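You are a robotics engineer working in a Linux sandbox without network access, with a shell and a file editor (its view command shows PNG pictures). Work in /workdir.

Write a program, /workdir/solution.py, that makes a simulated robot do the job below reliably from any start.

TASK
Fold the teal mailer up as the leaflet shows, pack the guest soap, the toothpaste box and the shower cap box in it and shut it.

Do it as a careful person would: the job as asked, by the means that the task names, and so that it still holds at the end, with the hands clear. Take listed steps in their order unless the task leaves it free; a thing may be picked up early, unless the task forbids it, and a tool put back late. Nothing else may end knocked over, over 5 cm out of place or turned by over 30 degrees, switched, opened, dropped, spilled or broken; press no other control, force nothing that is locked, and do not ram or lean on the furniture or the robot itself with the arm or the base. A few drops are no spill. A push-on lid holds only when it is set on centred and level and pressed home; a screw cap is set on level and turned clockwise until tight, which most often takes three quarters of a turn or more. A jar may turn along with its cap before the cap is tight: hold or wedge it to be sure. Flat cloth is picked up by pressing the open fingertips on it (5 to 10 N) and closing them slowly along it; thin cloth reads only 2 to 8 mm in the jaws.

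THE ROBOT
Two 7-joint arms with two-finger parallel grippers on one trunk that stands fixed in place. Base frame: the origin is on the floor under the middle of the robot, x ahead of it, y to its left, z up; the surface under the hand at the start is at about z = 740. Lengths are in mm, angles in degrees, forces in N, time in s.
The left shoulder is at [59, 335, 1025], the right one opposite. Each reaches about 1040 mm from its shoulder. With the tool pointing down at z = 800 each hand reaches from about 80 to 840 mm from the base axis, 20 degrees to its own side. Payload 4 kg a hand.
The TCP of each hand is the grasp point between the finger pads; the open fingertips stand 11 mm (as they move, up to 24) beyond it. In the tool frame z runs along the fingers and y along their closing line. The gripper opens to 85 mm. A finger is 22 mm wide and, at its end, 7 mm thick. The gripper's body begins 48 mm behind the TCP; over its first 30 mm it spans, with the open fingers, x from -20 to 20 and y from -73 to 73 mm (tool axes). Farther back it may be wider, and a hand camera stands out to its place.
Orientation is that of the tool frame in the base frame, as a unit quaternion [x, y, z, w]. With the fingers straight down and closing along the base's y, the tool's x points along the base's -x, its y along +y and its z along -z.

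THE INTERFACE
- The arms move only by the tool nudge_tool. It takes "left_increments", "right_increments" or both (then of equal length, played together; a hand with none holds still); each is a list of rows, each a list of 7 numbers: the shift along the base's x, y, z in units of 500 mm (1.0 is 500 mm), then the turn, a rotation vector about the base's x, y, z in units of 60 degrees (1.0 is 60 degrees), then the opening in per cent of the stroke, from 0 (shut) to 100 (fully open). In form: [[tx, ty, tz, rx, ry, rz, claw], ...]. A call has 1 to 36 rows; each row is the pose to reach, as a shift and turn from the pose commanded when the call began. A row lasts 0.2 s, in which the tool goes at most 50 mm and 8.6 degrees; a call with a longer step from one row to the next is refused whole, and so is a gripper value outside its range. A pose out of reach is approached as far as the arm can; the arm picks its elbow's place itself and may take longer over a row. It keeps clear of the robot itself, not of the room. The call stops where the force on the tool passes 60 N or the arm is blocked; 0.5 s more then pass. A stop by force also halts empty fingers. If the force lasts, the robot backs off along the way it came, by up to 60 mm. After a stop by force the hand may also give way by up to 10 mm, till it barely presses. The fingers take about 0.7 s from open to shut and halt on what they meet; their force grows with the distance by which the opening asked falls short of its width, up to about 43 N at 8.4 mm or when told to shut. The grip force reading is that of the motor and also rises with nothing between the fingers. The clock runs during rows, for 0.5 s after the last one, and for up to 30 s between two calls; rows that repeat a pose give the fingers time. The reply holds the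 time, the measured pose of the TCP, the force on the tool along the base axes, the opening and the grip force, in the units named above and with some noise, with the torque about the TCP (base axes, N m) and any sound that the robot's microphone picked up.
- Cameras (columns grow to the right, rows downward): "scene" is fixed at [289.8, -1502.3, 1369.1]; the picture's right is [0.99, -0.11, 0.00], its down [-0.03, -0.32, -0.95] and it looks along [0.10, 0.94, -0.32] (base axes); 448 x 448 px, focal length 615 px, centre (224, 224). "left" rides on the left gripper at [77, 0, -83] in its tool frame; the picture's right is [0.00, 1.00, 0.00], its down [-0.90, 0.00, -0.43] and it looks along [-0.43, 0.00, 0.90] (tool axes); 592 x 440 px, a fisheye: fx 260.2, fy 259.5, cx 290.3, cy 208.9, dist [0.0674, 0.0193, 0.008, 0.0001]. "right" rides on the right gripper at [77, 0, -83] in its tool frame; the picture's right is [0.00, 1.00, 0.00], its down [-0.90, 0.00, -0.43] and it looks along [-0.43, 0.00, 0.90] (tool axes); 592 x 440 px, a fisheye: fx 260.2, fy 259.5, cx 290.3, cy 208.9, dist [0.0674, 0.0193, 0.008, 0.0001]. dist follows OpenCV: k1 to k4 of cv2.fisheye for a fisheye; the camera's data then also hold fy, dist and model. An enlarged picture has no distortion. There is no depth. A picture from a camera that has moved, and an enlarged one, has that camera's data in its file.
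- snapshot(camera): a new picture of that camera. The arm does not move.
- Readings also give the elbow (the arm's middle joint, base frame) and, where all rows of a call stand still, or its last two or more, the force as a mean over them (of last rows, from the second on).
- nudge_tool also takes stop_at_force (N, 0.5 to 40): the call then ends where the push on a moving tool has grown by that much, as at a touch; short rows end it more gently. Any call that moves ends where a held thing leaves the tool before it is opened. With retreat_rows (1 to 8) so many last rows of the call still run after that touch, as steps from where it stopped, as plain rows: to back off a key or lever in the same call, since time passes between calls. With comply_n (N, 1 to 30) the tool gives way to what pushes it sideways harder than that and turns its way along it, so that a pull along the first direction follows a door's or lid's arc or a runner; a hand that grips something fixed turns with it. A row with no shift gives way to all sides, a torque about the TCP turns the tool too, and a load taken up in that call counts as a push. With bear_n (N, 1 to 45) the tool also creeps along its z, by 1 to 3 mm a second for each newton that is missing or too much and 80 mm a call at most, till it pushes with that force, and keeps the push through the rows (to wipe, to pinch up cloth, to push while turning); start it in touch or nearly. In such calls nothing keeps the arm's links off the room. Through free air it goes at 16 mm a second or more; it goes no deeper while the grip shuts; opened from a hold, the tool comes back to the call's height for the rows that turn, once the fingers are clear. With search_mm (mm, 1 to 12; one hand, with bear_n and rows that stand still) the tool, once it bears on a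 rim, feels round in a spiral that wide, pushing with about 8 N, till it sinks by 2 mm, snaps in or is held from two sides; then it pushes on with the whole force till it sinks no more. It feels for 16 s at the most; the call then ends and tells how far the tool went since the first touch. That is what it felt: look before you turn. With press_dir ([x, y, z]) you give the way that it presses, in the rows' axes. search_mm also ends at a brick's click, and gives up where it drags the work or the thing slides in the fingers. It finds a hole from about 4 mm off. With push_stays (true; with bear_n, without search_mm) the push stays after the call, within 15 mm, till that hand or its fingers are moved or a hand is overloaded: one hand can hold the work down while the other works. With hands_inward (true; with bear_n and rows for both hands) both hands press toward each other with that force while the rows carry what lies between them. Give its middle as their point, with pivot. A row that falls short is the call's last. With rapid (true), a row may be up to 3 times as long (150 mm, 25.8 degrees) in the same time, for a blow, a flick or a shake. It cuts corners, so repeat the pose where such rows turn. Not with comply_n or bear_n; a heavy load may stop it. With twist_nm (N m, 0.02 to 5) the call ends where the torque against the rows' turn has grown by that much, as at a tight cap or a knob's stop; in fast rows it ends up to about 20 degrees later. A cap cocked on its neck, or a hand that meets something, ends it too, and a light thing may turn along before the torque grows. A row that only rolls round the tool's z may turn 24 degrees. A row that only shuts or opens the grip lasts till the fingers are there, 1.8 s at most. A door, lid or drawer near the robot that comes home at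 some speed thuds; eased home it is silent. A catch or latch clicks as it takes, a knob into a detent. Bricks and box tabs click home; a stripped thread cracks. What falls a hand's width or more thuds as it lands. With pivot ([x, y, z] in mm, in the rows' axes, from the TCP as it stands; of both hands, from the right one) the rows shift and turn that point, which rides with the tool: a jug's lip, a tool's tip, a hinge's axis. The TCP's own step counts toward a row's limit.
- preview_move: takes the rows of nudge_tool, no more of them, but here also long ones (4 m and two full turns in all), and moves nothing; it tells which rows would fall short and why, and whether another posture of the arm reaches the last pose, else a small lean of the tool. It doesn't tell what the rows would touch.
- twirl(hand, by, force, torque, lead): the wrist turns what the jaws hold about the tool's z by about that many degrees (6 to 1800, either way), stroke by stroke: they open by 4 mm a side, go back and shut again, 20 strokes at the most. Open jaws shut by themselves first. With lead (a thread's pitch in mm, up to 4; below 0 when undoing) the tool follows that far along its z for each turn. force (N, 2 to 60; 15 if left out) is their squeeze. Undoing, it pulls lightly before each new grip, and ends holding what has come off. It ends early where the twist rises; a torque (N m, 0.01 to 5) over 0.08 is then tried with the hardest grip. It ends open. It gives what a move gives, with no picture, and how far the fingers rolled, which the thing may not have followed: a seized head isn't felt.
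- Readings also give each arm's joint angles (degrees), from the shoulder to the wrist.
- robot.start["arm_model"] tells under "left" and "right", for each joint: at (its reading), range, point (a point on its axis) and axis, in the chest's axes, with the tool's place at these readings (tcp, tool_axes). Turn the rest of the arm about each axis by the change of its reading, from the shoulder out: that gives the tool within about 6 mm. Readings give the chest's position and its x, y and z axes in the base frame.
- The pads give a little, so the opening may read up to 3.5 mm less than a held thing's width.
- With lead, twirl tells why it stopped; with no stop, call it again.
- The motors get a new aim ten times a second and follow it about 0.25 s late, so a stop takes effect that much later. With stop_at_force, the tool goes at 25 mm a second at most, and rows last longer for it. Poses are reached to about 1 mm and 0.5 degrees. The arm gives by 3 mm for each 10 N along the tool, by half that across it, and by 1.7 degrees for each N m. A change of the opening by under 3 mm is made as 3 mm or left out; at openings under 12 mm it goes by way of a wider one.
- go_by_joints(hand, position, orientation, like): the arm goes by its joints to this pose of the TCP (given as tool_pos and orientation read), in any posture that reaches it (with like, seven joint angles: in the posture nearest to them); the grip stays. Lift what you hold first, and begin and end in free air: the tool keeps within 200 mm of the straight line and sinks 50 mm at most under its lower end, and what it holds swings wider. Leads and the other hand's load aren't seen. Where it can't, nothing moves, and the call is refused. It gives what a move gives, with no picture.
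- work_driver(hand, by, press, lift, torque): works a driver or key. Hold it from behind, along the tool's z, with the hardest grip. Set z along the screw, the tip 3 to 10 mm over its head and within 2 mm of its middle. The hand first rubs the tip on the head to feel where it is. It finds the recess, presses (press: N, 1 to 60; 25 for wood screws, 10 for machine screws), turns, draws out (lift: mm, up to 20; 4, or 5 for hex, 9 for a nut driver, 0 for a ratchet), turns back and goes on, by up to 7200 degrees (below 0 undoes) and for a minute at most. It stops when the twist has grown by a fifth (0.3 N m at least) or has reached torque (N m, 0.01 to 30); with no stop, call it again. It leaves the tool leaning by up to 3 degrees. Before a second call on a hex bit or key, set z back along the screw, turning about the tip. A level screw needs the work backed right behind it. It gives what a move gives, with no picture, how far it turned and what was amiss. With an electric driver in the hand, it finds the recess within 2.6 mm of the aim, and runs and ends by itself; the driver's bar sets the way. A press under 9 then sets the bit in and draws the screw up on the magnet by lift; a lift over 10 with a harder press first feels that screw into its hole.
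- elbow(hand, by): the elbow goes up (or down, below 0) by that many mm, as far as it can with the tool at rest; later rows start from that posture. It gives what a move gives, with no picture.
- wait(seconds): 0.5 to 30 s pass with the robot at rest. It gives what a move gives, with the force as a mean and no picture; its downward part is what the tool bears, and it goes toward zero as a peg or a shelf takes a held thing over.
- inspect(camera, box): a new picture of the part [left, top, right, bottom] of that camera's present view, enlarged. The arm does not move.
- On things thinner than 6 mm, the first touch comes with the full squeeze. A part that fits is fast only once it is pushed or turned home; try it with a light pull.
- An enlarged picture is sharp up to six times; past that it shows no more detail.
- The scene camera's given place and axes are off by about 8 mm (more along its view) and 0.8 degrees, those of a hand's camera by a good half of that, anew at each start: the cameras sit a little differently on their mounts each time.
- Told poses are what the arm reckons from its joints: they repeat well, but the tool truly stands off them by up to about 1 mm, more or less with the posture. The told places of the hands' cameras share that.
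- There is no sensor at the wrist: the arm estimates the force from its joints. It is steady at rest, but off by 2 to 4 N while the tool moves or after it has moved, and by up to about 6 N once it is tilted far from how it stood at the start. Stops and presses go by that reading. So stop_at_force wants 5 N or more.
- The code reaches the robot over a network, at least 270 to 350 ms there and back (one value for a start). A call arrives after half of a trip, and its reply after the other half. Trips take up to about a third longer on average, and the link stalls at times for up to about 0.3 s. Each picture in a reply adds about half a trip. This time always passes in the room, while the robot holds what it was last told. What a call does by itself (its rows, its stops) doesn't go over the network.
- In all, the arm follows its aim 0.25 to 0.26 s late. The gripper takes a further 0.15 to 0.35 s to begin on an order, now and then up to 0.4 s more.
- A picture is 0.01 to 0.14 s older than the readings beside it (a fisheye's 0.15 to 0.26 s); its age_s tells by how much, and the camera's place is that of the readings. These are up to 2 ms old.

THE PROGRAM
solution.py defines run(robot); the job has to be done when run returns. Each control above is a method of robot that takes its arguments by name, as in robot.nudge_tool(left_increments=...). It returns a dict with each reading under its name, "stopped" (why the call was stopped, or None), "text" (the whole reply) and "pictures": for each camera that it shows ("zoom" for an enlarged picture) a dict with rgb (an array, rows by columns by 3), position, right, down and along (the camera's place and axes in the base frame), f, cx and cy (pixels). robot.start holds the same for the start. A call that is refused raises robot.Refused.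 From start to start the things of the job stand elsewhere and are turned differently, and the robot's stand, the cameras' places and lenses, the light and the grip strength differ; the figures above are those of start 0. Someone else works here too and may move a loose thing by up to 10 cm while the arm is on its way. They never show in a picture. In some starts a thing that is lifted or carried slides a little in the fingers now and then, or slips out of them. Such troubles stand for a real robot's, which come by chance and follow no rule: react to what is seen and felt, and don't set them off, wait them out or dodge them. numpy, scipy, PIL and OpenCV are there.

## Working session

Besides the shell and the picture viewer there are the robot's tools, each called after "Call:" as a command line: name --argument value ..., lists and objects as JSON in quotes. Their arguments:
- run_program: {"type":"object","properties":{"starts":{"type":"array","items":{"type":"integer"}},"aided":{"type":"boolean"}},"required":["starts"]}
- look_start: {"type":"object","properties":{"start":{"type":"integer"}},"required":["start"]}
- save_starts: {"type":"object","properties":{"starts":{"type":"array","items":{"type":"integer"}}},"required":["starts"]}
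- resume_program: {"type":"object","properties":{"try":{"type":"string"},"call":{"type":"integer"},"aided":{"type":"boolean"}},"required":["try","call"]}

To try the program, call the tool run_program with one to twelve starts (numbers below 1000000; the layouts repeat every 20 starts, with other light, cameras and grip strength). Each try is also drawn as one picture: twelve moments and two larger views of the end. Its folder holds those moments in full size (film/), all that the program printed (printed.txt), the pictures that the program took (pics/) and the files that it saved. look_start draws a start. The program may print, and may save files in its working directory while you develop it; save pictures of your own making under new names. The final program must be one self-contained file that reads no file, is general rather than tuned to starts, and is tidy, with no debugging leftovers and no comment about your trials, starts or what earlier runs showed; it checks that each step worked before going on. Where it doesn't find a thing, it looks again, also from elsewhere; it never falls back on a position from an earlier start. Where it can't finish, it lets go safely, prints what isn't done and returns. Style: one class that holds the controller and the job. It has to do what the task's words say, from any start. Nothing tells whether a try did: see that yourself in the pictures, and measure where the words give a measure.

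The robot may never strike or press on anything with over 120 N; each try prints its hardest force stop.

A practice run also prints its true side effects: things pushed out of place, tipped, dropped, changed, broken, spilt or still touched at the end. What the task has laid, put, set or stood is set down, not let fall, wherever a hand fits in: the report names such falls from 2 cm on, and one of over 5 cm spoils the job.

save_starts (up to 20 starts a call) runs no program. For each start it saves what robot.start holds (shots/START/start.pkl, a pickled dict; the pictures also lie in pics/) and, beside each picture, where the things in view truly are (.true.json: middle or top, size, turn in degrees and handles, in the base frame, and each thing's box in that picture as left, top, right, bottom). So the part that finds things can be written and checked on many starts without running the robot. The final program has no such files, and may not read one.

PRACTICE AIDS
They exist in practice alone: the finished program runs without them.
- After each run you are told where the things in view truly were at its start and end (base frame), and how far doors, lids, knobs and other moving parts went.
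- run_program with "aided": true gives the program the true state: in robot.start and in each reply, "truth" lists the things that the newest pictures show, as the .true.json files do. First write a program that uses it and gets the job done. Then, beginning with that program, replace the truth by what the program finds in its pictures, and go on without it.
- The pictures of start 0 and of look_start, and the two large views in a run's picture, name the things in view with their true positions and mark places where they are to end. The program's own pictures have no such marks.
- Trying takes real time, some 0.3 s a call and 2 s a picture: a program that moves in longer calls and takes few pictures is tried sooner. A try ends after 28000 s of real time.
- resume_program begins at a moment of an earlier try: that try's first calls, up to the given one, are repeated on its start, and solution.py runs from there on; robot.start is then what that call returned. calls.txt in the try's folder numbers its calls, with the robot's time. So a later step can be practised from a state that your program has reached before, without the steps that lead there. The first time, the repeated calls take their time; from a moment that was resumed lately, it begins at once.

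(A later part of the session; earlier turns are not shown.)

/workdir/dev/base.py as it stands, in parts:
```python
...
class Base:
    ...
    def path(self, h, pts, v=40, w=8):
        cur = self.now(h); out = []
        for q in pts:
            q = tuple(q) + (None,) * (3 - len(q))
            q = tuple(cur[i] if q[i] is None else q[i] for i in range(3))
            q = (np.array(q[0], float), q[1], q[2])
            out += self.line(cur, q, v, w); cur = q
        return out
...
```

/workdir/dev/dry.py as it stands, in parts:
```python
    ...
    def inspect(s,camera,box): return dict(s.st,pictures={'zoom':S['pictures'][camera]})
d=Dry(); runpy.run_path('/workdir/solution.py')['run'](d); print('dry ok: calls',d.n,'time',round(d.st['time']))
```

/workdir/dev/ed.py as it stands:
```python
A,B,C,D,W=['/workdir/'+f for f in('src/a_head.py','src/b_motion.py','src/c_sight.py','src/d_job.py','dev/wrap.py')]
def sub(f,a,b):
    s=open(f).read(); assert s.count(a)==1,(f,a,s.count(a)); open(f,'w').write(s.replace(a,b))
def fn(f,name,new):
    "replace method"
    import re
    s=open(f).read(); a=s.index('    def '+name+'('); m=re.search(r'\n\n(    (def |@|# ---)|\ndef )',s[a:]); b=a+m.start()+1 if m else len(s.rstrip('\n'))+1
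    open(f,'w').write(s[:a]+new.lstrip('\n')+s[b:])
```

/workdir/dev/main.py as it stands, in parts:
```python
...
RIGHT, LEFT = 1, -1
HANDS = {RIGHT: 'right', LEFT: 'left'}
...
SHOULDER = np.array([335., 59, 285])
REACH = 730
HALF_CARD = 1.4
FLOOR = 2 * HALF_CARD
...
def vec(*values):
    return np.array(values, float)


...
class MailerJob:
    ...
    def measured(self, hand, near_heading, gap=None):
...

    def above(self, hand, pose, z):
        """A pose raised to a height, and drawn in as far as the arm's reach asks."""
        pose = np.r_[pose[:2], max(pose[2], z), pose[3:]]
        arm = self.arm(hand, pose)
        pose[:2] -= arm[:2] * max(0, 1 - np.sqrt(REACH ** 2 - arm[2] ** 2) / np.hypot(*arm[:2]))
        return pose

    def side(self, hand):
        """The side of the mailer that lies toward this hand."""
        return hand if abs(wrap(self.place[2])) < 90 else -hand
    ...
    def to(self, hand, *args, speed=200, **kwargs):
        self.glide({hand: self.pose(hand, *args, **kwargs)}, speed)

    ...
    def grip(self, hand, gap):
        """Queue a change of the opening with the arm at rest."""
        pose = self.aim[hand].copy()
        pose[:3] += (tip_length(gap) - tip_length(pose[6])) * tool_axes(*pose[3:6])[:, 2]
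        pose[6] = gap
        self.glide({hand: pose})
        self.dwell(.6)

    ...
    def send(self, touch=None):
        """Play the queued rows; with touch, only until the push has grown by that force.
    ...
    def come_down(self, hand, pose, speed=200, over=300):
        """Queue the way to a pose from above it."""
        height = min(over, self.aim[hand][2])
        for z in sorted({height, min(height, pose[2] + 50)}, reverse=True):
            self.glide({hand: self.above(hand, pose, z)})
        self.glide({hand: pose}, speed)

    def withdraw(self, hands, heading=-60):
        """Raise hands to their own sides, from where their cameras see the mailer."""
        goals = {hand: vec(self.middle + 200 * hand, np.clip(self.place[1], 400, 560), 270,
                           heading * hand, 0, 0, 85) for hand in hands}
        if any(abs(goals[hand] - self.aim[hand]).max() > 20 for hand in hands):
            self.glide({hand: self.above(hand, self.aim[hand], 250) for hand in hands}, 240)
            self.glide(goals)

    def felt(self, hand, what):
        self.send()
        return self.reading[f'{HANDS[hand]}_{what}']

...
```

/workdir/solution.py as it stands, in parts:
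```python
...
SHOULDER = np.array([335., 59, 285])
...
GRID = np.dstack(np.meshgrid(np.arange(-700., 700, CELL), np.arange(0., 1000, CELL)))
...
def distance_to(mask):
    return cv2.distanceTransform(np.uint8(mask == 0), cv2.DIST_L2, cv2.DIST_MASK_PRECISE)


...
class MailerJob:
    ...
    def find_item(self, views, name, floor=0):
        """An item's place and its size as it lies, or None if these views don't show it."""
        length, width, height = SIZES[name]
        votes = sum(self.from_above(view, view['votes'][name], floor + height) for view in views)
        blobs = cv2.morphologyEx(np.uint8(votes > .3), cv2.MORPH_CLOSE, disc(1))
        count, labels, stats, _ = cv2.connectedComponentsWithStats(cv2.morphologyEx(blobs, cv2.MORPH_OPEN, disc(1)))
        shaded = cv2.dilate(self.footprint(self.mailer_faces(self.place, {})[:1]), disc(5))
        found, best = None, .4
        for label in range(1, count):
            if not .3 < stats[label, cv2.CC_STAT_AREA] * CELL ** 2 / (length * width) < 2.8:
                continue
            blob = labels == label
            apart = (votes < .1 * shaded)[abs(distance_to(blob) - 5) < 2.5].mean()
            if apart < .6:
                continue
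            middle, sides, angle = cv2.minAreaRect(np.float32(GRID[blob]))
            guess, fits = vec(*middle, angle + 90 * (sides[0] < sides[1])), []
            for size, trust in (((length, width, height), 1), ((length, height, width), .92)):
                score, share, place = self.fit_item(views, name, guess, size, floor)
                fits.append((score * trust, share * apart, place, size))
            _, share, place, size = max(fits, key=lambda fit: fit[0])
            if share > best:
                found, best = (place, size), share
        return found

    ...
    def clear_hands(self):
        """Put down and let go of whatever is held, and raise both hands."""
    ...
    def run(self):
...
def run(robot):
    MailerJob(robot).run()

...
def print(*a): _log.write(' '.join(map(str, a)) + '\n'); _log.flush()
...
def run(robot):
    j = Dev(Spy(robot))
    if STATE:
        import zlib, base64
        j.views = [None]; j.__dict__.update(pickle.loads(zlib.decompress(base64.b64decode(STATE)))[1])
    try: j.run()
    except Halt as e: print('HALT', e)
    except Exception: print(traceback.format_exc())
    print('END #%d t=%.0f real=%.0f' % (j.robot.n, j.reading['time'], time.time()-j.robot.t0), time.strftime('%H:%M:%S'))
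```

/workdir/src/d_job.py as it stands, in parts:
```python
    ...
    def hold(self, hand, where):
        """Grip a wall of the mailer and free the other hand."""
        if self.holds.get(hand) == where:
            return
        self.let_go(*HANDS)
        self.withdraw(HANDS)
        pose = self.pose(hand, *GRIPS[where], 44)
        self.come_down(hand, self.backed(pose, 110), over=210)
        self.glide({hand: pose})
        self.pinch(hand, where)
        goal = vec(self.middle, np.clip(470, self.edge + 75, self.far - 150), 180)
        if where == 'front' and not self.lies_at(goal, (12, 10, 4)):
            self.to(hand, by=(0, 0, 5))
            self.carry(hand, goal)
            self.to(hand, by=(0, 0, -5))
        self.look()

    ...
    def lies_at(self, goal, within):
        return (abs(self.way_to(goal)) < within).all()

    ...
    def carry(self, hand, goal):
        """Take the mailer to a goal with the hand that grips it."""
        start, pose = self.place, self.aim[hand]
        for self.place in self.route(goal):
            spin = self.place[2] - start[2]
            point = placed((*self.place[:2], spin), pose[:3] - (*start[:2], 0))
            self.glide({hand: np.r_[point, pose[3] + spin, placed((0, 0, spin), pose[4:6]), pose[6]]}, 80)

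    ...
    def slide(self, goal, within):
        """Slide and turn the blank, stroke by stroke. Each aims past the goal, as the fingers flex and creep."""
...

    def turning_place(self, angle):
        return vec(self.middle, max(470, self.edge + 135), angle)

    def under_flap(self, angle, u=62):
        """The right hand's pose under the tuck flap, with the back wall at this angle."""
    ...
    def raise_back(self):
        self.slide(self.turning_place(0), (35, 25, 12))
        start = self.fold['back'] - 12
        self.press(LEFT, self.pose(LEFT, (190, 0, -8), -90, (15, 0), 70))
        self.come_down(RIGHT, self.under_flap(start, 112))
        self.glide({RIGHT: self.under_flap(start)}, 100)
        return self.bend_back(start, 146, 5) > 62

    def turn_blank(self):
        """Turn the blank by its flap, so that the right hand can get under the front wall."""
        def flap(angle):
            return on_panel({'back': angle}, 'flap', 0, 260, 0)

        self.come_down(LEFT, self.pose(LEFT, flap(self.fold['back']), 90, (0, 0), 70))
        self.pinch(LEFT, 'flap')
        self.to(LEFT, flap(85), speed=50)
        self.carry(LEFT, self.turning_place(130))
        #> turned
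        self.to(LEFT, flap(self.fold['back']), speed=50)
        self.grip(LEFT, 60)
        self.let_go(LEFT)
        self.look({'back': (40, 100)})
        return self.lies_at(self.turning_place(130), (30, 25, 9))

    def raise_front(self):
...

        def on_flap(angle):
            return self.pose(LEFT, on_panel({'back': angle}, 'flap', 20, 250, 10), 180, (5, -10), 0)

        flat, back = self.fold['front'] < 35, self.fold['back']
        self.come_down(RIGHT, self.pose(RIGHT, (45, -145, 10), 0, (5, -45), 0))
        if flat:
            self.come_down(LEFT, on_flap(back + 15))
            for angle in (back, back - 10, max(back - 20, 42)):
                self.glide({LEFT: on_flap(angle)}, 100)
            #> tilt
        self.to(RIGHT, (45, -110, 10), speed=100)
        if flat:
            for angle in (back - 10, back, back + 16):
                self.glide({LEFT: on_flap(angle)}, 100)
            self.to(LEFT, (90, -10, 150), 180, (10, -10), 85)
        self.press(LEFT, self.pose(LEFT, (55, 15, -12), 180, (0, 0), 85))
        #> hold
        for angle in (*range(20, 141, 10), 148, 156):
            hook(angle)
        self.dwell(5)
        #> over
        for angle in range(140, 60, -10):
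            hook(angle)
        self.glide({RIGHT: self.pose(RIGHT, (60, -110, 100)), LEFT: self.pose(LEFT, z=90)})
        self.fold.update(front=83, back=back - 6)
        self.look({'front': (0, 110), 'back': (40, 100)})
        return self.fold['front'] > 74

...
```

Call:
run_program --starts '[1,12,17,19]' --aided true

```text
start 1: the program ran to its end; ended at 242 s after 96 calls; force stops 0; side effects: none; picture: runs/038_start1/film.png
truly, at the start (base frame, mm): teal mailer middle [621.0, 142.0, 741.0], turned 177.0 degrees; guest soap middle [457.0, 333.0, 749.0], turned -155.0 degrees; teal mailer inside top [621.0, 138.0, 743.0], turned 177.0 degrees; toothpaste box middle [567.0, -326.0, 749.0], turned 27.0 degrees; shower cap box middle [567.0, 348.0, 748.0], turned 41.0 degrees; teal mailer right lid wing middle [501.0, -22.0, 741.0], turned to 0.0 degrees (shut 90.0, open 0.0); teal mailer right front ear middle [507.0, 233.0, 741.0], turned to -0.0 degrees (shut 90.0, open 0.0); teal mailer front wall middle [626.0, 228.0, 741.0], turned to 0.0 degrees (shut 90.0, open 0.0); teal mailer right back ear middle [497.0, 64.0, 741.0], turned to 0.0 degrees (shut 90.0, open 0.0); teal mailer lid middle [611.0, -28.0, 741.0], turned to -0.0 degrees (shut 90.0, open 0.0); teal mailer tuck flap middle [607.0, -109.0, 741.0], turned to -0.0 degrees (shut 90.0, open 0.0); teal mailer right outer wall middle [491.0, 149.0, 741.0], turned to -0.0 degrees (shut 90.0, open 0.0); teal mailer right wall top middle [456.0, 151.0, 741.0], turned to 0.0 degrees (shut 90.0, open 0.0); teal mailer back wall middle [616.0, 56.0, 741.0], turned to -0.0 degrees (shut 90.0, open 0.0); teal mailer right inner wall middle [422.0, 153.0, 741.0], turned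 to 0.0 degrees (shut 90.0, open 0.0); teal mailer left front ear middle [744.0, 220.0, 741.0], turned to -0.0 degrees (shut 90.0, open 0.0)
truly, at the end (base frame, mm): teal mailer middle [509.0, -32.0, 741.0], turned -90.0 degrees; guest soap middle [457.0, 333.0, 749.0], turned -155.0 degrees; teal mailer inside top [513.0, -32.0, 743.0], turned -90.0 degrees; toothpaste box middle [564.0, -408.0, 749.0], turned 0.0 degrees; shower cap box middle [567.0, 348.0, 748.0], turned 41.0 degrees; teal mailer left lid wing middle [653.0, 79.0, 815.0], turned to 0.0 degrees (shut 90.0, open 0.0); teal mailer right lid wing middle [654.0, -141.0, 815.0], turned to 0.1 degrees (shut 90.0, open 0.0); teal mailer left inner wall middle [508.0, 167.0, 742.0], turned to 0.1 degrees (shut 90.0, open 0.0); teal mailer right inner wall middle [510.0, -231.0, 742.0], turned to -0.0 degrees (shut 90.0, open 0.0); teal mailer left wall top middle [508.0, 133.0, 742.0], turned to -0.1 degrees (shut 90.0, open 0.0); teal mailer right wall top middle [510.0, -197.0, 742.0], turned to 0.1 degrees (shut 90.0, open 0.0); teal mailer left back ear middle [586.0, 87.0, 760.0], turned to 0.1 degrees (shut 90.0, open 0.0); teal mailer right back ear middle [587.0, -150.0, 760.0], turned to -0.0 degrees (shut 90.0, open 0.0); teal mailer right outer wall middle [509.0, -162.0, 742.0], turned to 0.0 degrees (shut 90.0, open 0.0); teal mailer left outer wall middle [508.0, 98.0, 742.0], turned to 0.0 degrees (shut 90.0, open 0.0); teal mailer right front ear middle [425.0, -151.0, 742.0], turned to 0.0 degrees (shut 90.0, open 0.0)
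truly, parts that move: teal mailer right lid wing turns from 90 (shut) to 0 (open) degrees: 0 at the start, 0 to 0.1 on the way, 0.1 at the end; teal mailer right front ear turns from 90 (shut) to 0 (open) degrees: -0 at the start, -0 to -0 on the way, 0 at the end; teal mailer front wall turns from 90 (shut) to 0 (open) degrees: 0 at the start, -4.2 to 0.6 on the way, 0.6 at the end; teal mailer right back ear turns from 90 (shut) to 0 (open) degrees: 0 at the start, 0 to 0 on the way, -0 at the end; teal mailer lid turns from 90 (shut) to 0 (open) degrees: -0 at the start, -0 to 10.2 on the way, 0.2 at the end; teal mailer tuck flap turns from 90 (shut) to 0 (open) degrees: -0 at the start, -0 to 2.6 on the way, 1.3 at the end; teal mailer right outer wall turns from 90 (shut) to 0 (open) degrees: -0 at the start, -0 to -0 on the way, 0 at the end; teal mailer right wall top turns from 90 (shut) to 0 (open) degrees: 0 at the start, 0 to 0.1 on the way, 0.1 at the end

start 12: the program ran to its end; ended at 580 s after 196 calls; force stops 0; side effects: none; picture: runs/038_start12/film.png
truly, at the start (base frame, mm): teal mailer middle [484.0, -108.0, 741.0], turned 28.0 degrees; guest soap middle [560.0, 329.0, 749.0], turned -79.0 degrees; teal mailer inside top [482.0, -104.0, 743.0], turned 28.0 degrees; toothpaste box middle [477.0, -316.0, 749.0], turned 21.0 degrees; shower cap box middle [542.0, 199.0, 748.0], turned 92.0 degrees; teal mailer front wall middle [524.0, -184.0, 741.0], turned to 0.0 degrees (shut 90.0, open 0.0); teal mailer left front ear middle [418.0, -238.0, 741.0], turned to -0.0 degrees (shut 90.0, open 0.0); teal mailer right front ear middle [629.0, -127.0, 741.0], turned to -0.0 degrees (shut 90.0, open 0.0); teal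 mailer left outer wall middle [369.0, -169.0, 741.0], turned to -0.0 degrees (shut 90.0, open 0.0); teal mailer right outer wall middle [599.0, -47.0, 741.0], turned to -0.0 degrees (shut 90.0, open 0.0); teal mailer left wall top middle [338.0, -185.0, 741.0], turned to 0.0 degrees (shut 90.0, open 0.0); teal mailer tuck flap middle [367.0, 114.0, 741.0], turned to -0.0 degrees (shut 90.0, open 0.0); teal mailer right lid wing middle [502.0, 94.0, 741.0], turned to 0.0 degrees (shut 90.0, open 0.0); teal mailer back wall middle [444.0, -32.0, 741.0], turned to -0.0 degrees (shut 90.0, open 0.0); teal mailer right wall top middle [630.0, -31.0, 741.0], turned to 0.0 degrees (shut 90.0, open 0.0); teal mailer left inner wall middle [308.0, -201.0, 741.0], turned to 0.0 degrees (shut 90.0, open 0.0)
truly, at the end (base frame, mm): teal mailer middle [470.0, -28.0, 741.0], turned 90.0 degrees; guest soap middle [471.0, -78.0, 752.0], turned 1.0 degrees; teal mailer inside top [466.0, -28.0, 743.0], turned 90.0 degrees; toothpaste box middle [562.0, -408.0, 749.0], turned 0.0 degrees; shower cap box middle [562.0, 448.0, 748.0], turned 180.0 degrees; teal mailer right lid wing middle [414.0, 82.0, 858.0], turned to 0.1 degrees (shut 90.0, open 0.0); teal mailer left lid wing middle [415.0, -138.0, 858.0], turned to 0.0 degrees (shut 90.0, open 0.0); teal mailer tuck flap middle [416.0, -28.0, 938.0], turned to 1.5 degrees (shut 90.0, open 0.0); teal mailer right wall top middle [469.0, 67.0, 804.0], turned to 92.8 degrees (shut 90.0, open 0.0); teal mailer left wall top middle [470.0, -123.0, 804.0], turned to 93.0 degrees (shut 90.0, open 0.0); teal mailer lid middle [415.0, -28.0, 857.0], turned to 1.1 degrees (shut 90.0, open 0.0); teal mailer right outer wall middle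 [469.0, 71.0, 773.0], turned to 89.6 degrees (shut 90.0, open 0.0); teal mailer left outer wall middle [470.0, -126.0, 773.0], turned to 89.6 degrees (shut 90.0, open 0.0); teal mailer right inner wall middle [469.0, 63.0, 773.0], turned to 86.5 degrees (shut 90.0, open 0.0); teal mailer left inner wall middle [470.0, -119.0, 773.0], turned to 86.3 degrees (shut 90.0, open 0.0); teal mailer back wall middle [415.0, -28.0, 773.0], turned to 89.3 degrees (shut 90.0, open 0.0)
truly, parts that move: teal mailer front wall turns from 90 (shut) to 0 (open) degrees: 0 at the start, -3.8 to 144.9 on the way, 89.3 at the end; teal mailer left front ear turns from 90 (shut) to 0 (open) degrees: -0 at the start, -23.3 to 159.1 on the way, 89.5 at the end; teal mailer right front ear turns from 90 (shut) to 0 (open) degrees: -0 at the start, -23.3 to 160.7 on the way, 89.7 at the end; teal mailer left outer wall turns from 90 (shut) to 0 (open) degrees: -0 at the start, -0 to 90.4 on the way, 89.6 at the end; teal mailer right outer wall turns from 90 (shut) to 0 (open) degrees: -0 at the start, -0 to 90.6 on the way, 89.6 at the end; teal mailer left wall top turns from 90 (shut) to 0 (open) degrees: 0 at the start, -0.3 to 98.7 on the way, 93 at the end; teal mailer tuck flap turns from 90 (shut) to 0 (open) degrees: -0 at the start, -0 to 8.3 on the way, 1.5 at the end; teal mailer right lid wing turns from 90 (shut) to 0 (open) degrees: 0 at the start, 0 to 0.1 on the way, 0.1 at the end

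start 17: the program ran to its end; ended at 710 s after 221 calls; force stops 0; side effects: none; picture: runs/038_start17/film.png
truly, at the start (base frame, mm): teal mailer middle [564.0, -120.0, 741.0], turned 117.0 degrees; guest soap middle [565.0, 216.0, 749.0], turned -169.0 degrees; teal mailer inside top [560.0, -122.0, 743.0], turned 117.0 degrees; toothpaste box middle [400.0, -433.0, 749.0], turned 5.0 degrees; shower cap box middle [427.0, 158.0, 748.0], turned -77.0 degrees; teal mailer left lid wing middle [462.0, -296.0, 741.0], turned to 0.0 degrees (shut 90.0, open 0.0); teal mailer left back ear middle [543.0, -265.0, 741.0], turned to 0.0 degrees (shut 90.0, open 0.0); teal mailer lid middle [412.0, -198.0, 741.0], turned to -0.0 degrees (shut 90.0, open 0.0); teal mailer back wall middle [487.0, -159.0, 741.0], turned to -0.0 degrees (shut 90.0, open 0.0); teal mailer right inner wall middle [473.0, 57.0, 741.0], turned to 0.0 degrees (shut 90.0, open 0.0); teal mailer tuck flap middle [340.0, -234.0, 741.0], turned to -0.0 degrees (shut 90.0, open 0.0); teal mailer left outer wall middle [623.0, -236.0, 741.0], turned to -0.0 degrees (shut 90.0, open 0.0); teal mailer right wall top middle [489.0, 27.0, 741.0], turned to 0.0 degrees (shut 90.0, open 0.0); teal mailer left wall top middle [639.0, -267.0, 741.0], turned to 0.0 degrees (shut 90.0, open 0.0); teal mailer left inner wall middle [654.0, -297.0, 741.0], turned to 0.0 degrees (shut 90.0, open 0.0); teal mailer right outer wall middle [505.0, -4.0, 741.0], turned to -0.0 degrees (shut 90.0, open 0.0)
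truly, at the end (base frame, mm): teal mailer left wall top middle [474.0, -127.0, 804.0], turned to 91.8 degrees (shut 90.0, open 0.0); teal mailer right wall top middle [477.0, 63.0, 804.0], turned to 92.8 degrees (shut 90.0, open 0.0); teal mailer left outer wall middle [474.0, -131.0, 773.0], turned to 89.6 degrees (shut 90.0, open 0.0); teal mailer left lid wing middle [473.0, -115.0, 779.0], turned to 98.7 degrees (shut 90.0, open 0.0); teal mailer right outer wall middle [477.0, 67.0, 773.0], turned to 89.6 degrees (shut 90.0, open 0.0); teal mailer right lid wing middle [476.0, 51.0, 779.0], turned to 99.3 degrees (shut 90.0, open 0.0); teal mailer left inner wall middle [474.0, -123.0, 773.0], turned to 87.6 degrees (shut 90.0, open 0.0); teal mailer right inner wall middle [477.0, 59.0, 773.0], turned to 86.6 degrees (shut 90.0, open 0.0); teal mailer lid middle [475.0, -32.0, 802.0], turned to 91.3 degrees (shut 90.0, open 0.0); teal mailer back wall middle [422.0, -31.0, 773.0], turned to 91.2 degrees (shut 90.0, open 0.0); teal mailer front wall middle [530.0, -33.0, 773.0], turned to 89.2 degrees (shut 90.0, open 0.0)
truly, parts that move: teal mailer left lid wing turns from 90 (shut) to 0 (open) degrees: 0 at the start, 0 to 167.1 on the way, 98.7 at the end; teal mailer left back ear turns from 90 (shut) to 0 (open) degrees: 0 at the start, -4.3 to 158 on the way, 89.5 at the end; teal mailer lid turns from 90 (shut) to 0 (open) degrees: -0 at the start, -0.7 to 91.3 on the way, 91.3 at the end; teal mailer back wall turns from 90 (shut) to 0 (open) degrees: -0 at the start, -0.7 to 91.2 on the way, 91.2 at the end; teal mailer right inner wall turns from 90 (shut) to 0 (open) degrees: 0 at the start, 0 to 109.4 on the way, 86.6 at the end; teal mailer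 tuck flap turns from 90 (shut) to 0 (open) degrees: -0 at the start, -0 to 131.2 on the way, 88.3 at the end; teal mailer left outer wall turns from 90 (shut) to 0 (open) degrees: -0 at the start, -0 to 90.4 on the way, 89.6 at the end; teal mailer right wall top turns from 90 (shut) to 0 (open) degrees: 0 at the start, 0 to 97.9 on the way, 92.8 at the end

start 19: the program ran to its end; ended at 653 s after 246 calls; force stops 0; side effects: none; picture: runs/038_start19/film.png
truly, at the start (base frame, mm): teal mailer middle [402.0, 75.0, 741.0], turned -49.0 degrees; guest soap middle [435.0, 358.0, 749.0], turned 169.0 degrees; teal mailer inside top [405.0, 78.0, 743.0], turned -49.0 degrees; toothpaste box middle [330.0, -209.0, 749.0], turned -165.0 degrees; shower cap box middle [313.0, 411.0, 748.0], turned -100.0 degrees; teal mailer front wall middle [338.0, 19.0, 741.0], turned to 0.0 degrees (shut 90.0, open 0.0); teal mailer right front ear middle [417.0, -70.0, 741.0], turned to -0.0 degrees (shut 90.0, open 0.0); teal mailer right outer wall middle [488.0, -22.0, 741.0], turned to -0.0 degrees (shut 90.0, open 0.0); teal mailer right wall top middle [511.0, -48.0, 741.0], turned to 0.0 degrees (shut 90.0, open 0.0); teal mailer left front ear middle [260.0, 109.0, 741.0], turned to -0.0 degrees (shut 90.0, open 0.0); teal mailer back wall middle [467.0, 132.0, 741.0], turned to -0.0 degrees (shut 90.0, open 0.0); teal mailer right back ear middle [544.0, 42.0, 741.0], turned to 0.0 degrees (shut 90.0, open 0.0); teal mailer left outer wall middle [316.0, 173.0, 741.0], turned to -0.0 degrees (shut 90.0, open 0.0); teal mailer right inner wall middle [534.0, -74.0, 741.0], turned to 0.0 degrees (shut 90.0, open 0.0); teal mailer left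 lid wing middle [457.0, 271.0, 741.0], turned to 0.0 degrees (shut 90.0, open 0.0); teal mailer left wall top middle [293.0, 199.0, 741.0], turned to 0.0 degrees (shut 90.0, open 0.0)
truly, at the end (base frame, mm): teal mailer middle [466.0, -30.0, 741.0], turned 91.0 degrees; guest soap middle [470.0, -80.0, 752.0], turned -177.0 degrees; teal mailer inside top [462.0, -30.0, 743.0], turned 91.0 degrees; toothpaste box middle [462.0, 22.0, 752.0], turned -180.0 degrees; shower cap box middle [317.0, 411.0, 748.0], turned 179.0 degrees; teal mailer left lid wing middle [414.0, -141.0, 858.0], turned to -0.0 degrees (shut 90.0, open 0.0); teal mailer right lid wing middle [409.0, 79.0, 858.0], turned to -0.0 degrees (shut 90.0, open 0.0); teal mailer tuck flap middle [413.0, -31.0, 938.0], turned to 1.4 degrees (shut 90.0, open 0.0); teal mailer right wall top middle [465.0, 65.0, 804.0], turned to 91.5 degrees (shut 90.0, open 0.0); teal mailer left wall top middle [468.0, -125.0, 804.0], turned to 93.1 degrees (shut 90.0, open 0.0); teal mailer lid middle [412.0, -31.0, 857.0], turned to 1.1 degrees (shut 90.0, open 0.0); teal mailer right outer wall middle [465.0, 69.0, 773.0], turned to 89.6 degrees (shut 90.0, open 0.0); teal mailer left outer wall middle [468.0, -128.0, 773.0], turned to 89.6 degrees (shut 90.0, open 0.0); teal mailer right inner wall middle [465.0, 62.0, 773.0], turned to 87.8 degrees (shut 90.0, open 0.0); teal mailer right front ear middle [495.0, 66.0, 772.0], turned to 89.6 degrees (shut 90.0, open 0.0); teal mailer front wall middle [521.0, -29.0, 773.0], turned to 89.3 degrees (shut 90.0, open 0.0)
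truly, parts that move: teal mailer front wall turns from 90 (shut) to 0 (open) degrees: 0 at the start, -3.7 to 145.3 on the way, 89.3 at the end; teal mailer right front ear turns from 90 (shut) to 0 (open) degrees: -0 at the start, -24.5 to 160.5 on the way, 89.6 at the end; teal mailer right outer wall turns from 90 (shut) to 0 (open) degrees: -0 at the start, -0 to 90.4 on the way, 89.6 at the end; teal mailer right wall top turns from 90 (shut) to 0 (open) degrees: 0 at the start, 0 to 97.9 on the way, 91.5 at the end; teal mailer left front ear turns from 90 (shut) to 0 (open) degrees: -0 at the start, -24.5 to 160.8 on the way, 89.5 at the end; teal mailer back wall turns from 90 (shut) to 0 (open) degrees: -0 at the start, -0.7 to 89.7 on the way, 89.3 at the end; teal mailer right back ear turns from 90 (shut) to 0 (open) degrees: 0 at the start, -1 to 164.3 on the way, 89.7 at the end; teal mailer left outer wall turns from 90 (shut) to 0 (open) degrees: -0 at the start, -0 to 90.4 on the way, 89.6 at the end
```

```bash
cd /workdir && dev/sm 038
```

```text
== runs/038_start1
3: !52 right (row 12: joint 4 at its end ; short by 27.0 mm and 0.0 degrees
3: !53 right (row 1: joint 4 at its end ; short by 8.0 mm and 0.0 degrees)
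3: !54 right (row 1: joint 4 at its end ; short by 8.0 mm and 0.0 degrees)
3: !55 right (row 1: joint 4 at its end ; short by 6.0 mm and 0.0 degrees)
3: !56 right (row 1: joint 4 at its end ; short by 13.0 mm and 1.0 degrees)
3: !57 right (row 2: joint 4 at its end ; short by 13.0 mm and 1.0 degrees)
3: raise the back wall: a pose is out of reach
3: !64 right (row 12: joint 4 at its end ; short by 27.0 mm and 0.0 degrees
== runs/038_start12
13: !163 right (row 19: joint 4 at its end ; short by 30.0 mm and 0.0 degrees
13: !164 right (row 1: joint 4 at its end ; short by 15.0 mm and 0.0 degrees)
13: !165 right (row 1: joint 4 at its end ; short by 15.0 mm and 0.0 degrees)
13: !166 right (row 1: joint 4 at its end ; short by 14.0 mm and 1.0 degrees)
13: !167 right (row 1: joint 4 at its end ; short by 13.0 mm and 1.0 degrees)
13: !168 right (row 1: joint 4 at its end ; short by 13.0 mm and 1.0 degrees)
13: pack the toothpaste box: a pose is out of reach
13: !172 right (row 19: joint 4 at its end ; short by 30.0 mm and 0.0 degrees
== runs/038_start17
12: pack the guest soap: the guest soap is not in the fingers
18: The mailer is packed and shut.
18: END #221 t=709 real=843 00:52:51
== runs/038_start19
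14: !173 left (row 6: joint 1 at its end ; short by 24.0 mm and 0.0 degrees)
14: !174 left (row 1: joint 1 at its end ; short by 15.0 mm and 0.0 degrees)
14: !175 left (row 1: joint 1 at its end ; short by 15.0 mm and 0.0 degrees)
14: !176 left (row 1: joint 1 at its end ; short by 15.0 mm and 0.0 degrees)
14: !177 left (row 1: joint 1 at its end ; short by 15.0 mm and 0.0 degrees)
14: !178 left (row 1: joint 1 at its end ; short by 15.0 mm and 0.0 degrees)
14: pack the shower cap box: a pose is out of reach
14: !194 left (row 6: joint 1 at its end ; short by 23.0 mm and 0.0 degrees)
```

```bash
cd /workdir; f() { sed -E 's/ w[0-9]+ g[0-9]+//g; s/ err\([^)]*\)//; s/hand out of reach, approached as far as the arm can//' | cut -c1-100; }; dev/lg 1 3 3 8 | f; dev/lg 12 13 13 9 | f; dev/lg 19 14 14 10 | f; grep survey runs/038_start{1,12,19}/log.txt | sed 's/.*edge/edge/'; dev/lg 17 4 5 12 | f
```

```text
== runs/038_start1 01:09
STEP 3 raise the back wall #46 t=119 real=132
 slid #47 R(114,-1,2) F(-6,-2,16) L(114,-1,2) F(-7,1,16) back=37/40
 look #50 (32,508,0)
 !52 right : row 12 (row 12: joint 4 at its end (1 is at the shoulder); short by 27.0 mm and 0.0 deg
 ?52 right elbow (477,-385,1029) q (-7,90,-10,2,-44,103,91)
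 !53 right : row 1 (row 1: joint 4 at its end (1 is at the shoulder); short by 8.0 mm and 0.0 degree
 ?53 right elbow (478,-382,1022) q (-6,91,-10,1,-44,102,91)
 !54 right : row 1 (row 1: joint 4 at its end (1 is at the shoulder); short by 8.0 mm and 0.0 degree
== runs/038_start12 01:09
STEP 13 pack the toothpaste box #162 t=509 real=634
 !163 right : row 19 (row 19: joint 4 at its end (1 is at the shoulder); short by 30.0 mm and 0.0 de
 !164 right : row 1 (row 1: joint 4 at its end (1 is at the shoulder); short by 15.0 mm and 0.0 degr
 !165 right : row 1 (row 1: joint 4 at its end (1 is at the shoulder); short by 15.0 mm and 0.0 degr
 !166 right : row 1 (row 1: joint 4 at its end (1 is at the shoulder); short by 14.0 mm and 1.0 degr
 !167 right : row 1 (row 1: joint 4 at its end (1 is at the shoulder); short by 13.0 mm and 1.0 degr
 !168 right : row 1 (row 1: joint 4 at its end (1 is at the shoulder); short by 13.0 mm and 1.0 degr
Trouble while trying to pack the toothpaste box: a pose is out of reach
 look #171 (29,470,180)
== runs/038_start19 01:09
STEP 14 pack the shower cap box #164 t=510 real=610
 item #166 cap (-410,312,170) z-1/0
 item #168 cap (-410,313,170) z-1/0
 picked #169 L(444,143,25) F(2,-1,-2)
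 ?170 left elbow (398,404,1265) q (165,-56,125,96,45,62,-57)
 look #171 (30,466,182)
 !173 left : row 6 (row 6: joint 1 at its end (1 is at the shoulder); short by 24.0 mm and 0.0 degre
 ?173 left elbow (461,351,1150) q (175,-74,92,83,66,92,-80)
 !174 left : row 1 (row 1: joint 1 at its end (1 is at the shoulder); short by 15.0 mm and 0.0 degre
 ?174 left elbow (463,350,1145) q (176,-74,90,83,66,93,-80)
edge 368.0 far 900.0 mid 30.0 cpu2
edge 268.0 far 804.0 mid 30.0 cpu2
edge 216.0 far 716.0 mid 30.0 cpu2
== runs/038_start17 01:09
STEP 4 turn the blank round #75 t=206 real=227
 gripped #77 L(1,94,196) F(0,-2,5) back=78/79 flap=9/0
 turned #79 L(0,73,206) F(0,0,-1) tilt3 back=84/79
 look #82 (9,453,130) back=78/79
STEP 5 raise the front wall #82 t=233 real=253
 ?84 right elbow (421,-521,1127) q (-27,77,-56,75,16,68,114)
 tilt #85 R(45,-144,10) F(3,1,-1) L(20,148,173) F(0,-2,0) tilt9 back=68/79
 hold #86 R(45,-109,9) F(2,-2,-1) L(55,14,2) F(-8,2,28) front=23/0 back=68/79
 ?87 right elbow (400,-542,1153) q (-31,73,-60,107,16,30,111)
 over #88 R(44,-15,30) F(4,-5,10) L(55,14,2) F(-8,2,28) front=145/0 back=68/79
 look #92 (7,452,129) back=68/68
```

```bash
cd /workdir && dev/lg 12 1 1 30 | grep item | tail -4; dev/lg 17 12 12 12 | sed -E 's/ err\([^)]*\)//' | cut -c1-110; cat > /tmp/e.py <<'EOF'
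import sys,re; sys.path.insert(0,'dev')
from ed import *
fn(B,'above','''
    def above(self, hand, pose, z):
        """A pose raised to a height, and shifted if the arm would be stretched out or turn over there."""
        pose = np.r_[pose[:2], max(pose[2], z), pose[3:]]
        arm = self.arm(hand, pose)
        least, most = np.sqrt(np.maximum(0, [355 ** 2 - (UPPER_ARM - arm[2]) ** 2, REACH ** 2 - arm[2] ** 2]))
        pose[:2] += arm[:2] * (np.clip(np.hypot(*arm[:2]), least, most) / np.hypot(*arm[:2]) - 1)
        return pose
''')
sub(A,"REACH = 730\n","UPPER_ARM, REACH = 420, 730\n")
sub(B,'''    def felt(self, hand, what):''','''    def untwist(self, hand):
        """Bring a withdrawn arm that has turned over at its shoulder or wrist back to its usual posture."""
        joints, name = self.felt(hand, 'joint angles'), HANDS[hand]
        if min(joints[1], joints[5]) < 0:
            pose = self.measured(hand, self.aim[hand][3], self.aim[hand][6])
            self.reading = self.robot.go_by_joints(
                hand=name, position=list(self.reading[name + '_tool_pos']),
                orientation=list(self.reading[name + '_orientation']), like=[10, 25, -30, 85, 10, 75, -80])
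            self.aim = self.sent = {**self.sent, hand: pose}

    def felt(self, hand, what):''')
sub(D,'''        self.withdraw(HANDS)
        self.send()

    def attempt''','''        self.withdraw(HANDS)
        for hand in HANDS:
            self.untwist(hand)

    def attempt''')
sub(D,"self.slide(self.turning_place(0), (35, 25, 12))","self.slide(vec(self.middle, max(430, self.edge + 72), 0), (35, 25, 12))")
sub(D,'''    def turning_place(self, angle):
        return vec(self.middle, max(470, self.edge + 135), angle)

''','')
sub(D,'''        self.come_down(LEFT, self.pose(LEFT, flap(self.fold['back']), 90, (0, 0), 70))
''','''        goal = vec(self.middle, max(470, self.edge + 120), 130)
        self.come_down(LEFT, self.pose(LEFT, flap(self.fold['back']), 90, (0, 0), 70))
''')
sub(D,"self.carry(LEFT, self.turning_place(130))","self.carry(LEFT, goal)")
sub(D,"        self.to(LEFT, flap(self.fold['back']), speed=50)\n        self.grip(LEFT, 60)\n","        for gap in (20, 40, 60):\n            self.grip(LEFT, gap)\n")
sub(D,"self.lies_at(self.turning_place(130), (30, 25, 9))","self.lies_at(goal, (35, 30, 10))")
sub(D,"for angle in (back, back - 10, max(back - 20, 42)):","for angle in (back, back - 10, 49):")
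sub(D,"self.fold.update(front=83, back=back - 6)","self.fold.update(front=83, back=68)")
EOF
python3 /tmp/e.py && dev/mk say=1
```

```text
 item #41 toothpaste (408,562,90) err(0.5,-0.5,0.0) z0/0
 item #44 soap None
 item #44 cap None
 item #44 toothpaste (706,982,101) err(298.0,420.0,11.2) z0/0
== runs/038_start17 01:11
STEP 12 pack the guest soap #141 t=480 real=609
 item #143 soap (-352,558,90) z0/0
 item #145 soap (-352,560,88) z0/0
 picked #146 L(385,-86,25) F(0,-3,-2) w40 g0
Trouble while trying to pack the guest soap: the guest soap is not in the fingers
 look #149 (33,471,180)
 item #151 soap (-374,502,90) z0/0
 item #153 soap (-374,503,91) z0/0
 picked #154 L(408,-28,25) F(0,-1,-2) w44 g19
 look #156 (33,470,181)
 !159 stopped in row 16 (left hand): the force on the tool changed by as much as was asked; the commanded pose
 set #159 L(-48,-2,14) F(-1,0,4) w44 g19
```

```bash
cd /workdir && cat > /tmp/e.py <<'EOF'
import sys,re; sys.path.insert(0,'dev')
from ed import *
sub(C,'''            if apart < .6:
                continue
            middle, sides, angle = cv2.minAreaRect(np.float32(GRID[blob]))
''','''            middle, sides, angle = cv2.minAreaRect(np.float32(GRID[blob]))
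            on_table = self.free is None or distance_to(self.free)[blob].min() < 8
            if apart < .6 or not on_table or np.hypot(*np.abs(middle) - SHOULDER[:2]) > REACH + 30:
                continue
''')
EOF
python3 /tmp/e.py && dev/mk say=1 from=038_start19:14 && python3 - <<'EOF'
# resume after the flipped posture: take poses from the readings
s=open('/workdir/solution.py').read()
s=s.replace("    try: j.run()\n","    j.sent = {h: j.measured(h, -60*h) for h in HANDS}; j.aim = dict(j.sent); print(j.reading['left_joint angles']); j.clear_hands(); print(j.reading['left_joint angles'], j.reading['text'][:300])\n    try: j.run()\n")
open('/workdir/solution.py','w').write(s)
EOF
```

```text
resume runs/038_start19 call 164
```

Call:
resume_program --try "038_start19" --call 246 --aided true

```text
start 19: the program ran to its end; ended at 802 s after 46 calls; force stops 0; side effects: none; picture: runs/039_start19/film.png
truly, at the start (base frame, mm): teal mailer middle [402.0, 75.0, 741.0], turned -49.0 degrees; guest soap middle [435.0, 358.0, 749.0], turned 169.0 degrees; teal mailer inside top [405.0, 78.0, 743.0], turned -49.0 degrees; toothpaste box middle [330.0, -209.0, 749.0], turned -165.0 degrees; shower cap box middle [313.0, 411.0, 748.0], turned -100.0 degrees; teal mailer front wall middle [338.0, 19.0, 741.0], turned to 0.0 degrees (shut 90.0, open 0.0); teal mailer right front ear middle [417.0, -70.0, 741.0], turned to -0.0 degrees (shut 90.0, open 0.0); teal mailer right outer wall middle [488.0, -22.0, 741.0], turned to -0.0 degrees (shut 90.0, open 0.0); teal mailer right wall top middle [511.0, -48.0, 741.0], turned to 0.0 degrees (shut 90.0, open 0.0); teal mailer left front ear middle [260.0, 109.0, 741.0], turned to -0.0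 degrees (shut 90.0, open 0.0); teal mailer back wall middle [467.0, 132.0, 741.0], turned to -0.0 degrees (shut 90.0, open 0.0); teal mailer right back ear middle [544.0, 42.0, 741.0], turned to 0.0 degrees (shut 90.0, open 0.0); teal mailer left outer wall middle [316.0, 173.0, 741.0], turned to -0.0 degrees (shut 90.0, open 0.0); teal mailer right inner wall middle [534.0, -74.0, 741.0], turned to 0.0 degrees (shut 90.0, open 0.0); teal mailer left lid wing middle [457.0, 271.0, 741.0], turned to 0.0 degrees (shut 90.0, open 0.0); teal mailer left wall top middle [293.0, 199.0, 741.0], turned to 0.0 degrees (shut 90.0, open 0.0)
truly, at the end (base frame, mm): teal mailer right wall top middle [467.0, 67.0, 804.0], turned to 91.5 degrees (shut 90.0, open 0.0); teal mailer left wall top middle [475.0, -123.0, 804.0], turned to 92.0 degrees (shut 90.0, open 0.0); teal mailer right outer wall middle [467.0, 70.0, 773.0], turned to 89.6 degrees (shut 90.0, open 0.0); teal mailer right lid wing middle [466.0, 54.0, 779.0], turned to 101.2 degrees (shut 90.0, open 0.0); teal mailer left outer wall middle [475.0, -127.0, 773.0], turned to 89.6 degrees (shut 90.0, open 0.0); teal mailer right inner wall middle [467.0, 63.0, 773.0], turned to 87.9 degrees (shut 90.0, open 0.0); teal mailer left lid wing middle [474.0, -112.0, 779.0], turned to 99.2 degrees (shut 90.0, open 0.0); teal mailer left inner wall middle [475.0, -120.0, 773.0], turned to 87.3 degrees (shut 90.0, open 0.0); teal mailer lid middle [471.0, -28.0, 802.0], turned to 91.2 degrees (shut 90.0, open 0.0); teal mailer front wall middle [526.0, -26.0, 773.0], turned to 89.2 degrees (shut 90.0, open 0.0); teal mailer back wall middle [417.0, -31.0, 773.0], turned to 91.2 degrees (shut 90.0, open 0.0); mailer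 leaflet middle [825.0, 168.0, 873.0], turned -83.0 degrees
truly, parts that move: teal mailer front wall turns from 90 (shut) to 0 (open) degrees: 0 at the start, -3.7 to 145.3 on the way, 89.2 at the end; teal mailer right front ear turns from 90 (shut) to 0 (open) degrees: -0 at the start, -24.5 to 160.5 on the way, 89.5 at the end; teal mailer right outer wall turns from 90 (shut) to 0 (open) degrees: -0 at the start, -0 to 90.4 on the way, 89.6 at the end; teal mailer right wall top turns from 90 (shut) to 0 (open) degrees: 0 at the start, 0 to 97.9 on the way, 91.5 at the end; teal mailer left front ear turns from 90 (shut) to 0 (open) degrees: -0 at the start, -24.5 to 160.8 on the way, 89.5 at the end; teal mailer back wall turns from 90 (shut) to 0 (open) degrees: -0 at the start, -0.7 to 91.2 on the way, 91.2 at the end; teal mailer right back ear turns from 90 (shut) to 0 (open) degrees: 0 at the start, -1 to 164.3 on the way, 89.5 at the end; teal mailer left outer wall turns from 90 (shut) to 0 (open) degrees: -0 at the start, -0 to 90.4 on the way, 89.6 at the end
```

```bash
cd /workdir && head -4 runs/039*/log.txt | cut -c1-200; dev/sm 039
```

```text
[154.3, -38.2, 100.5, 89.4, 37.7, 84.3, -115.8]
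[6.5, 20.7, -21.3, 87.2, 7.7, 73.7, -88.8] time: 660.8
left_tool_pos: [467.1, 169.0, 1021.1]
left_orientation: [0.866, 0.501, -0.001, -0.001]
== runs/039_start19
18: !200 right (row 11: joint 6 at its end ; short by 3.0 mm and 1.0 degrees)
18: The mailer is packed and shut.
18: END #210 t=801 real=187 01:26:15
```

```bash
cd /workdir; dev/mk say=1
```

```text
(no output)
```

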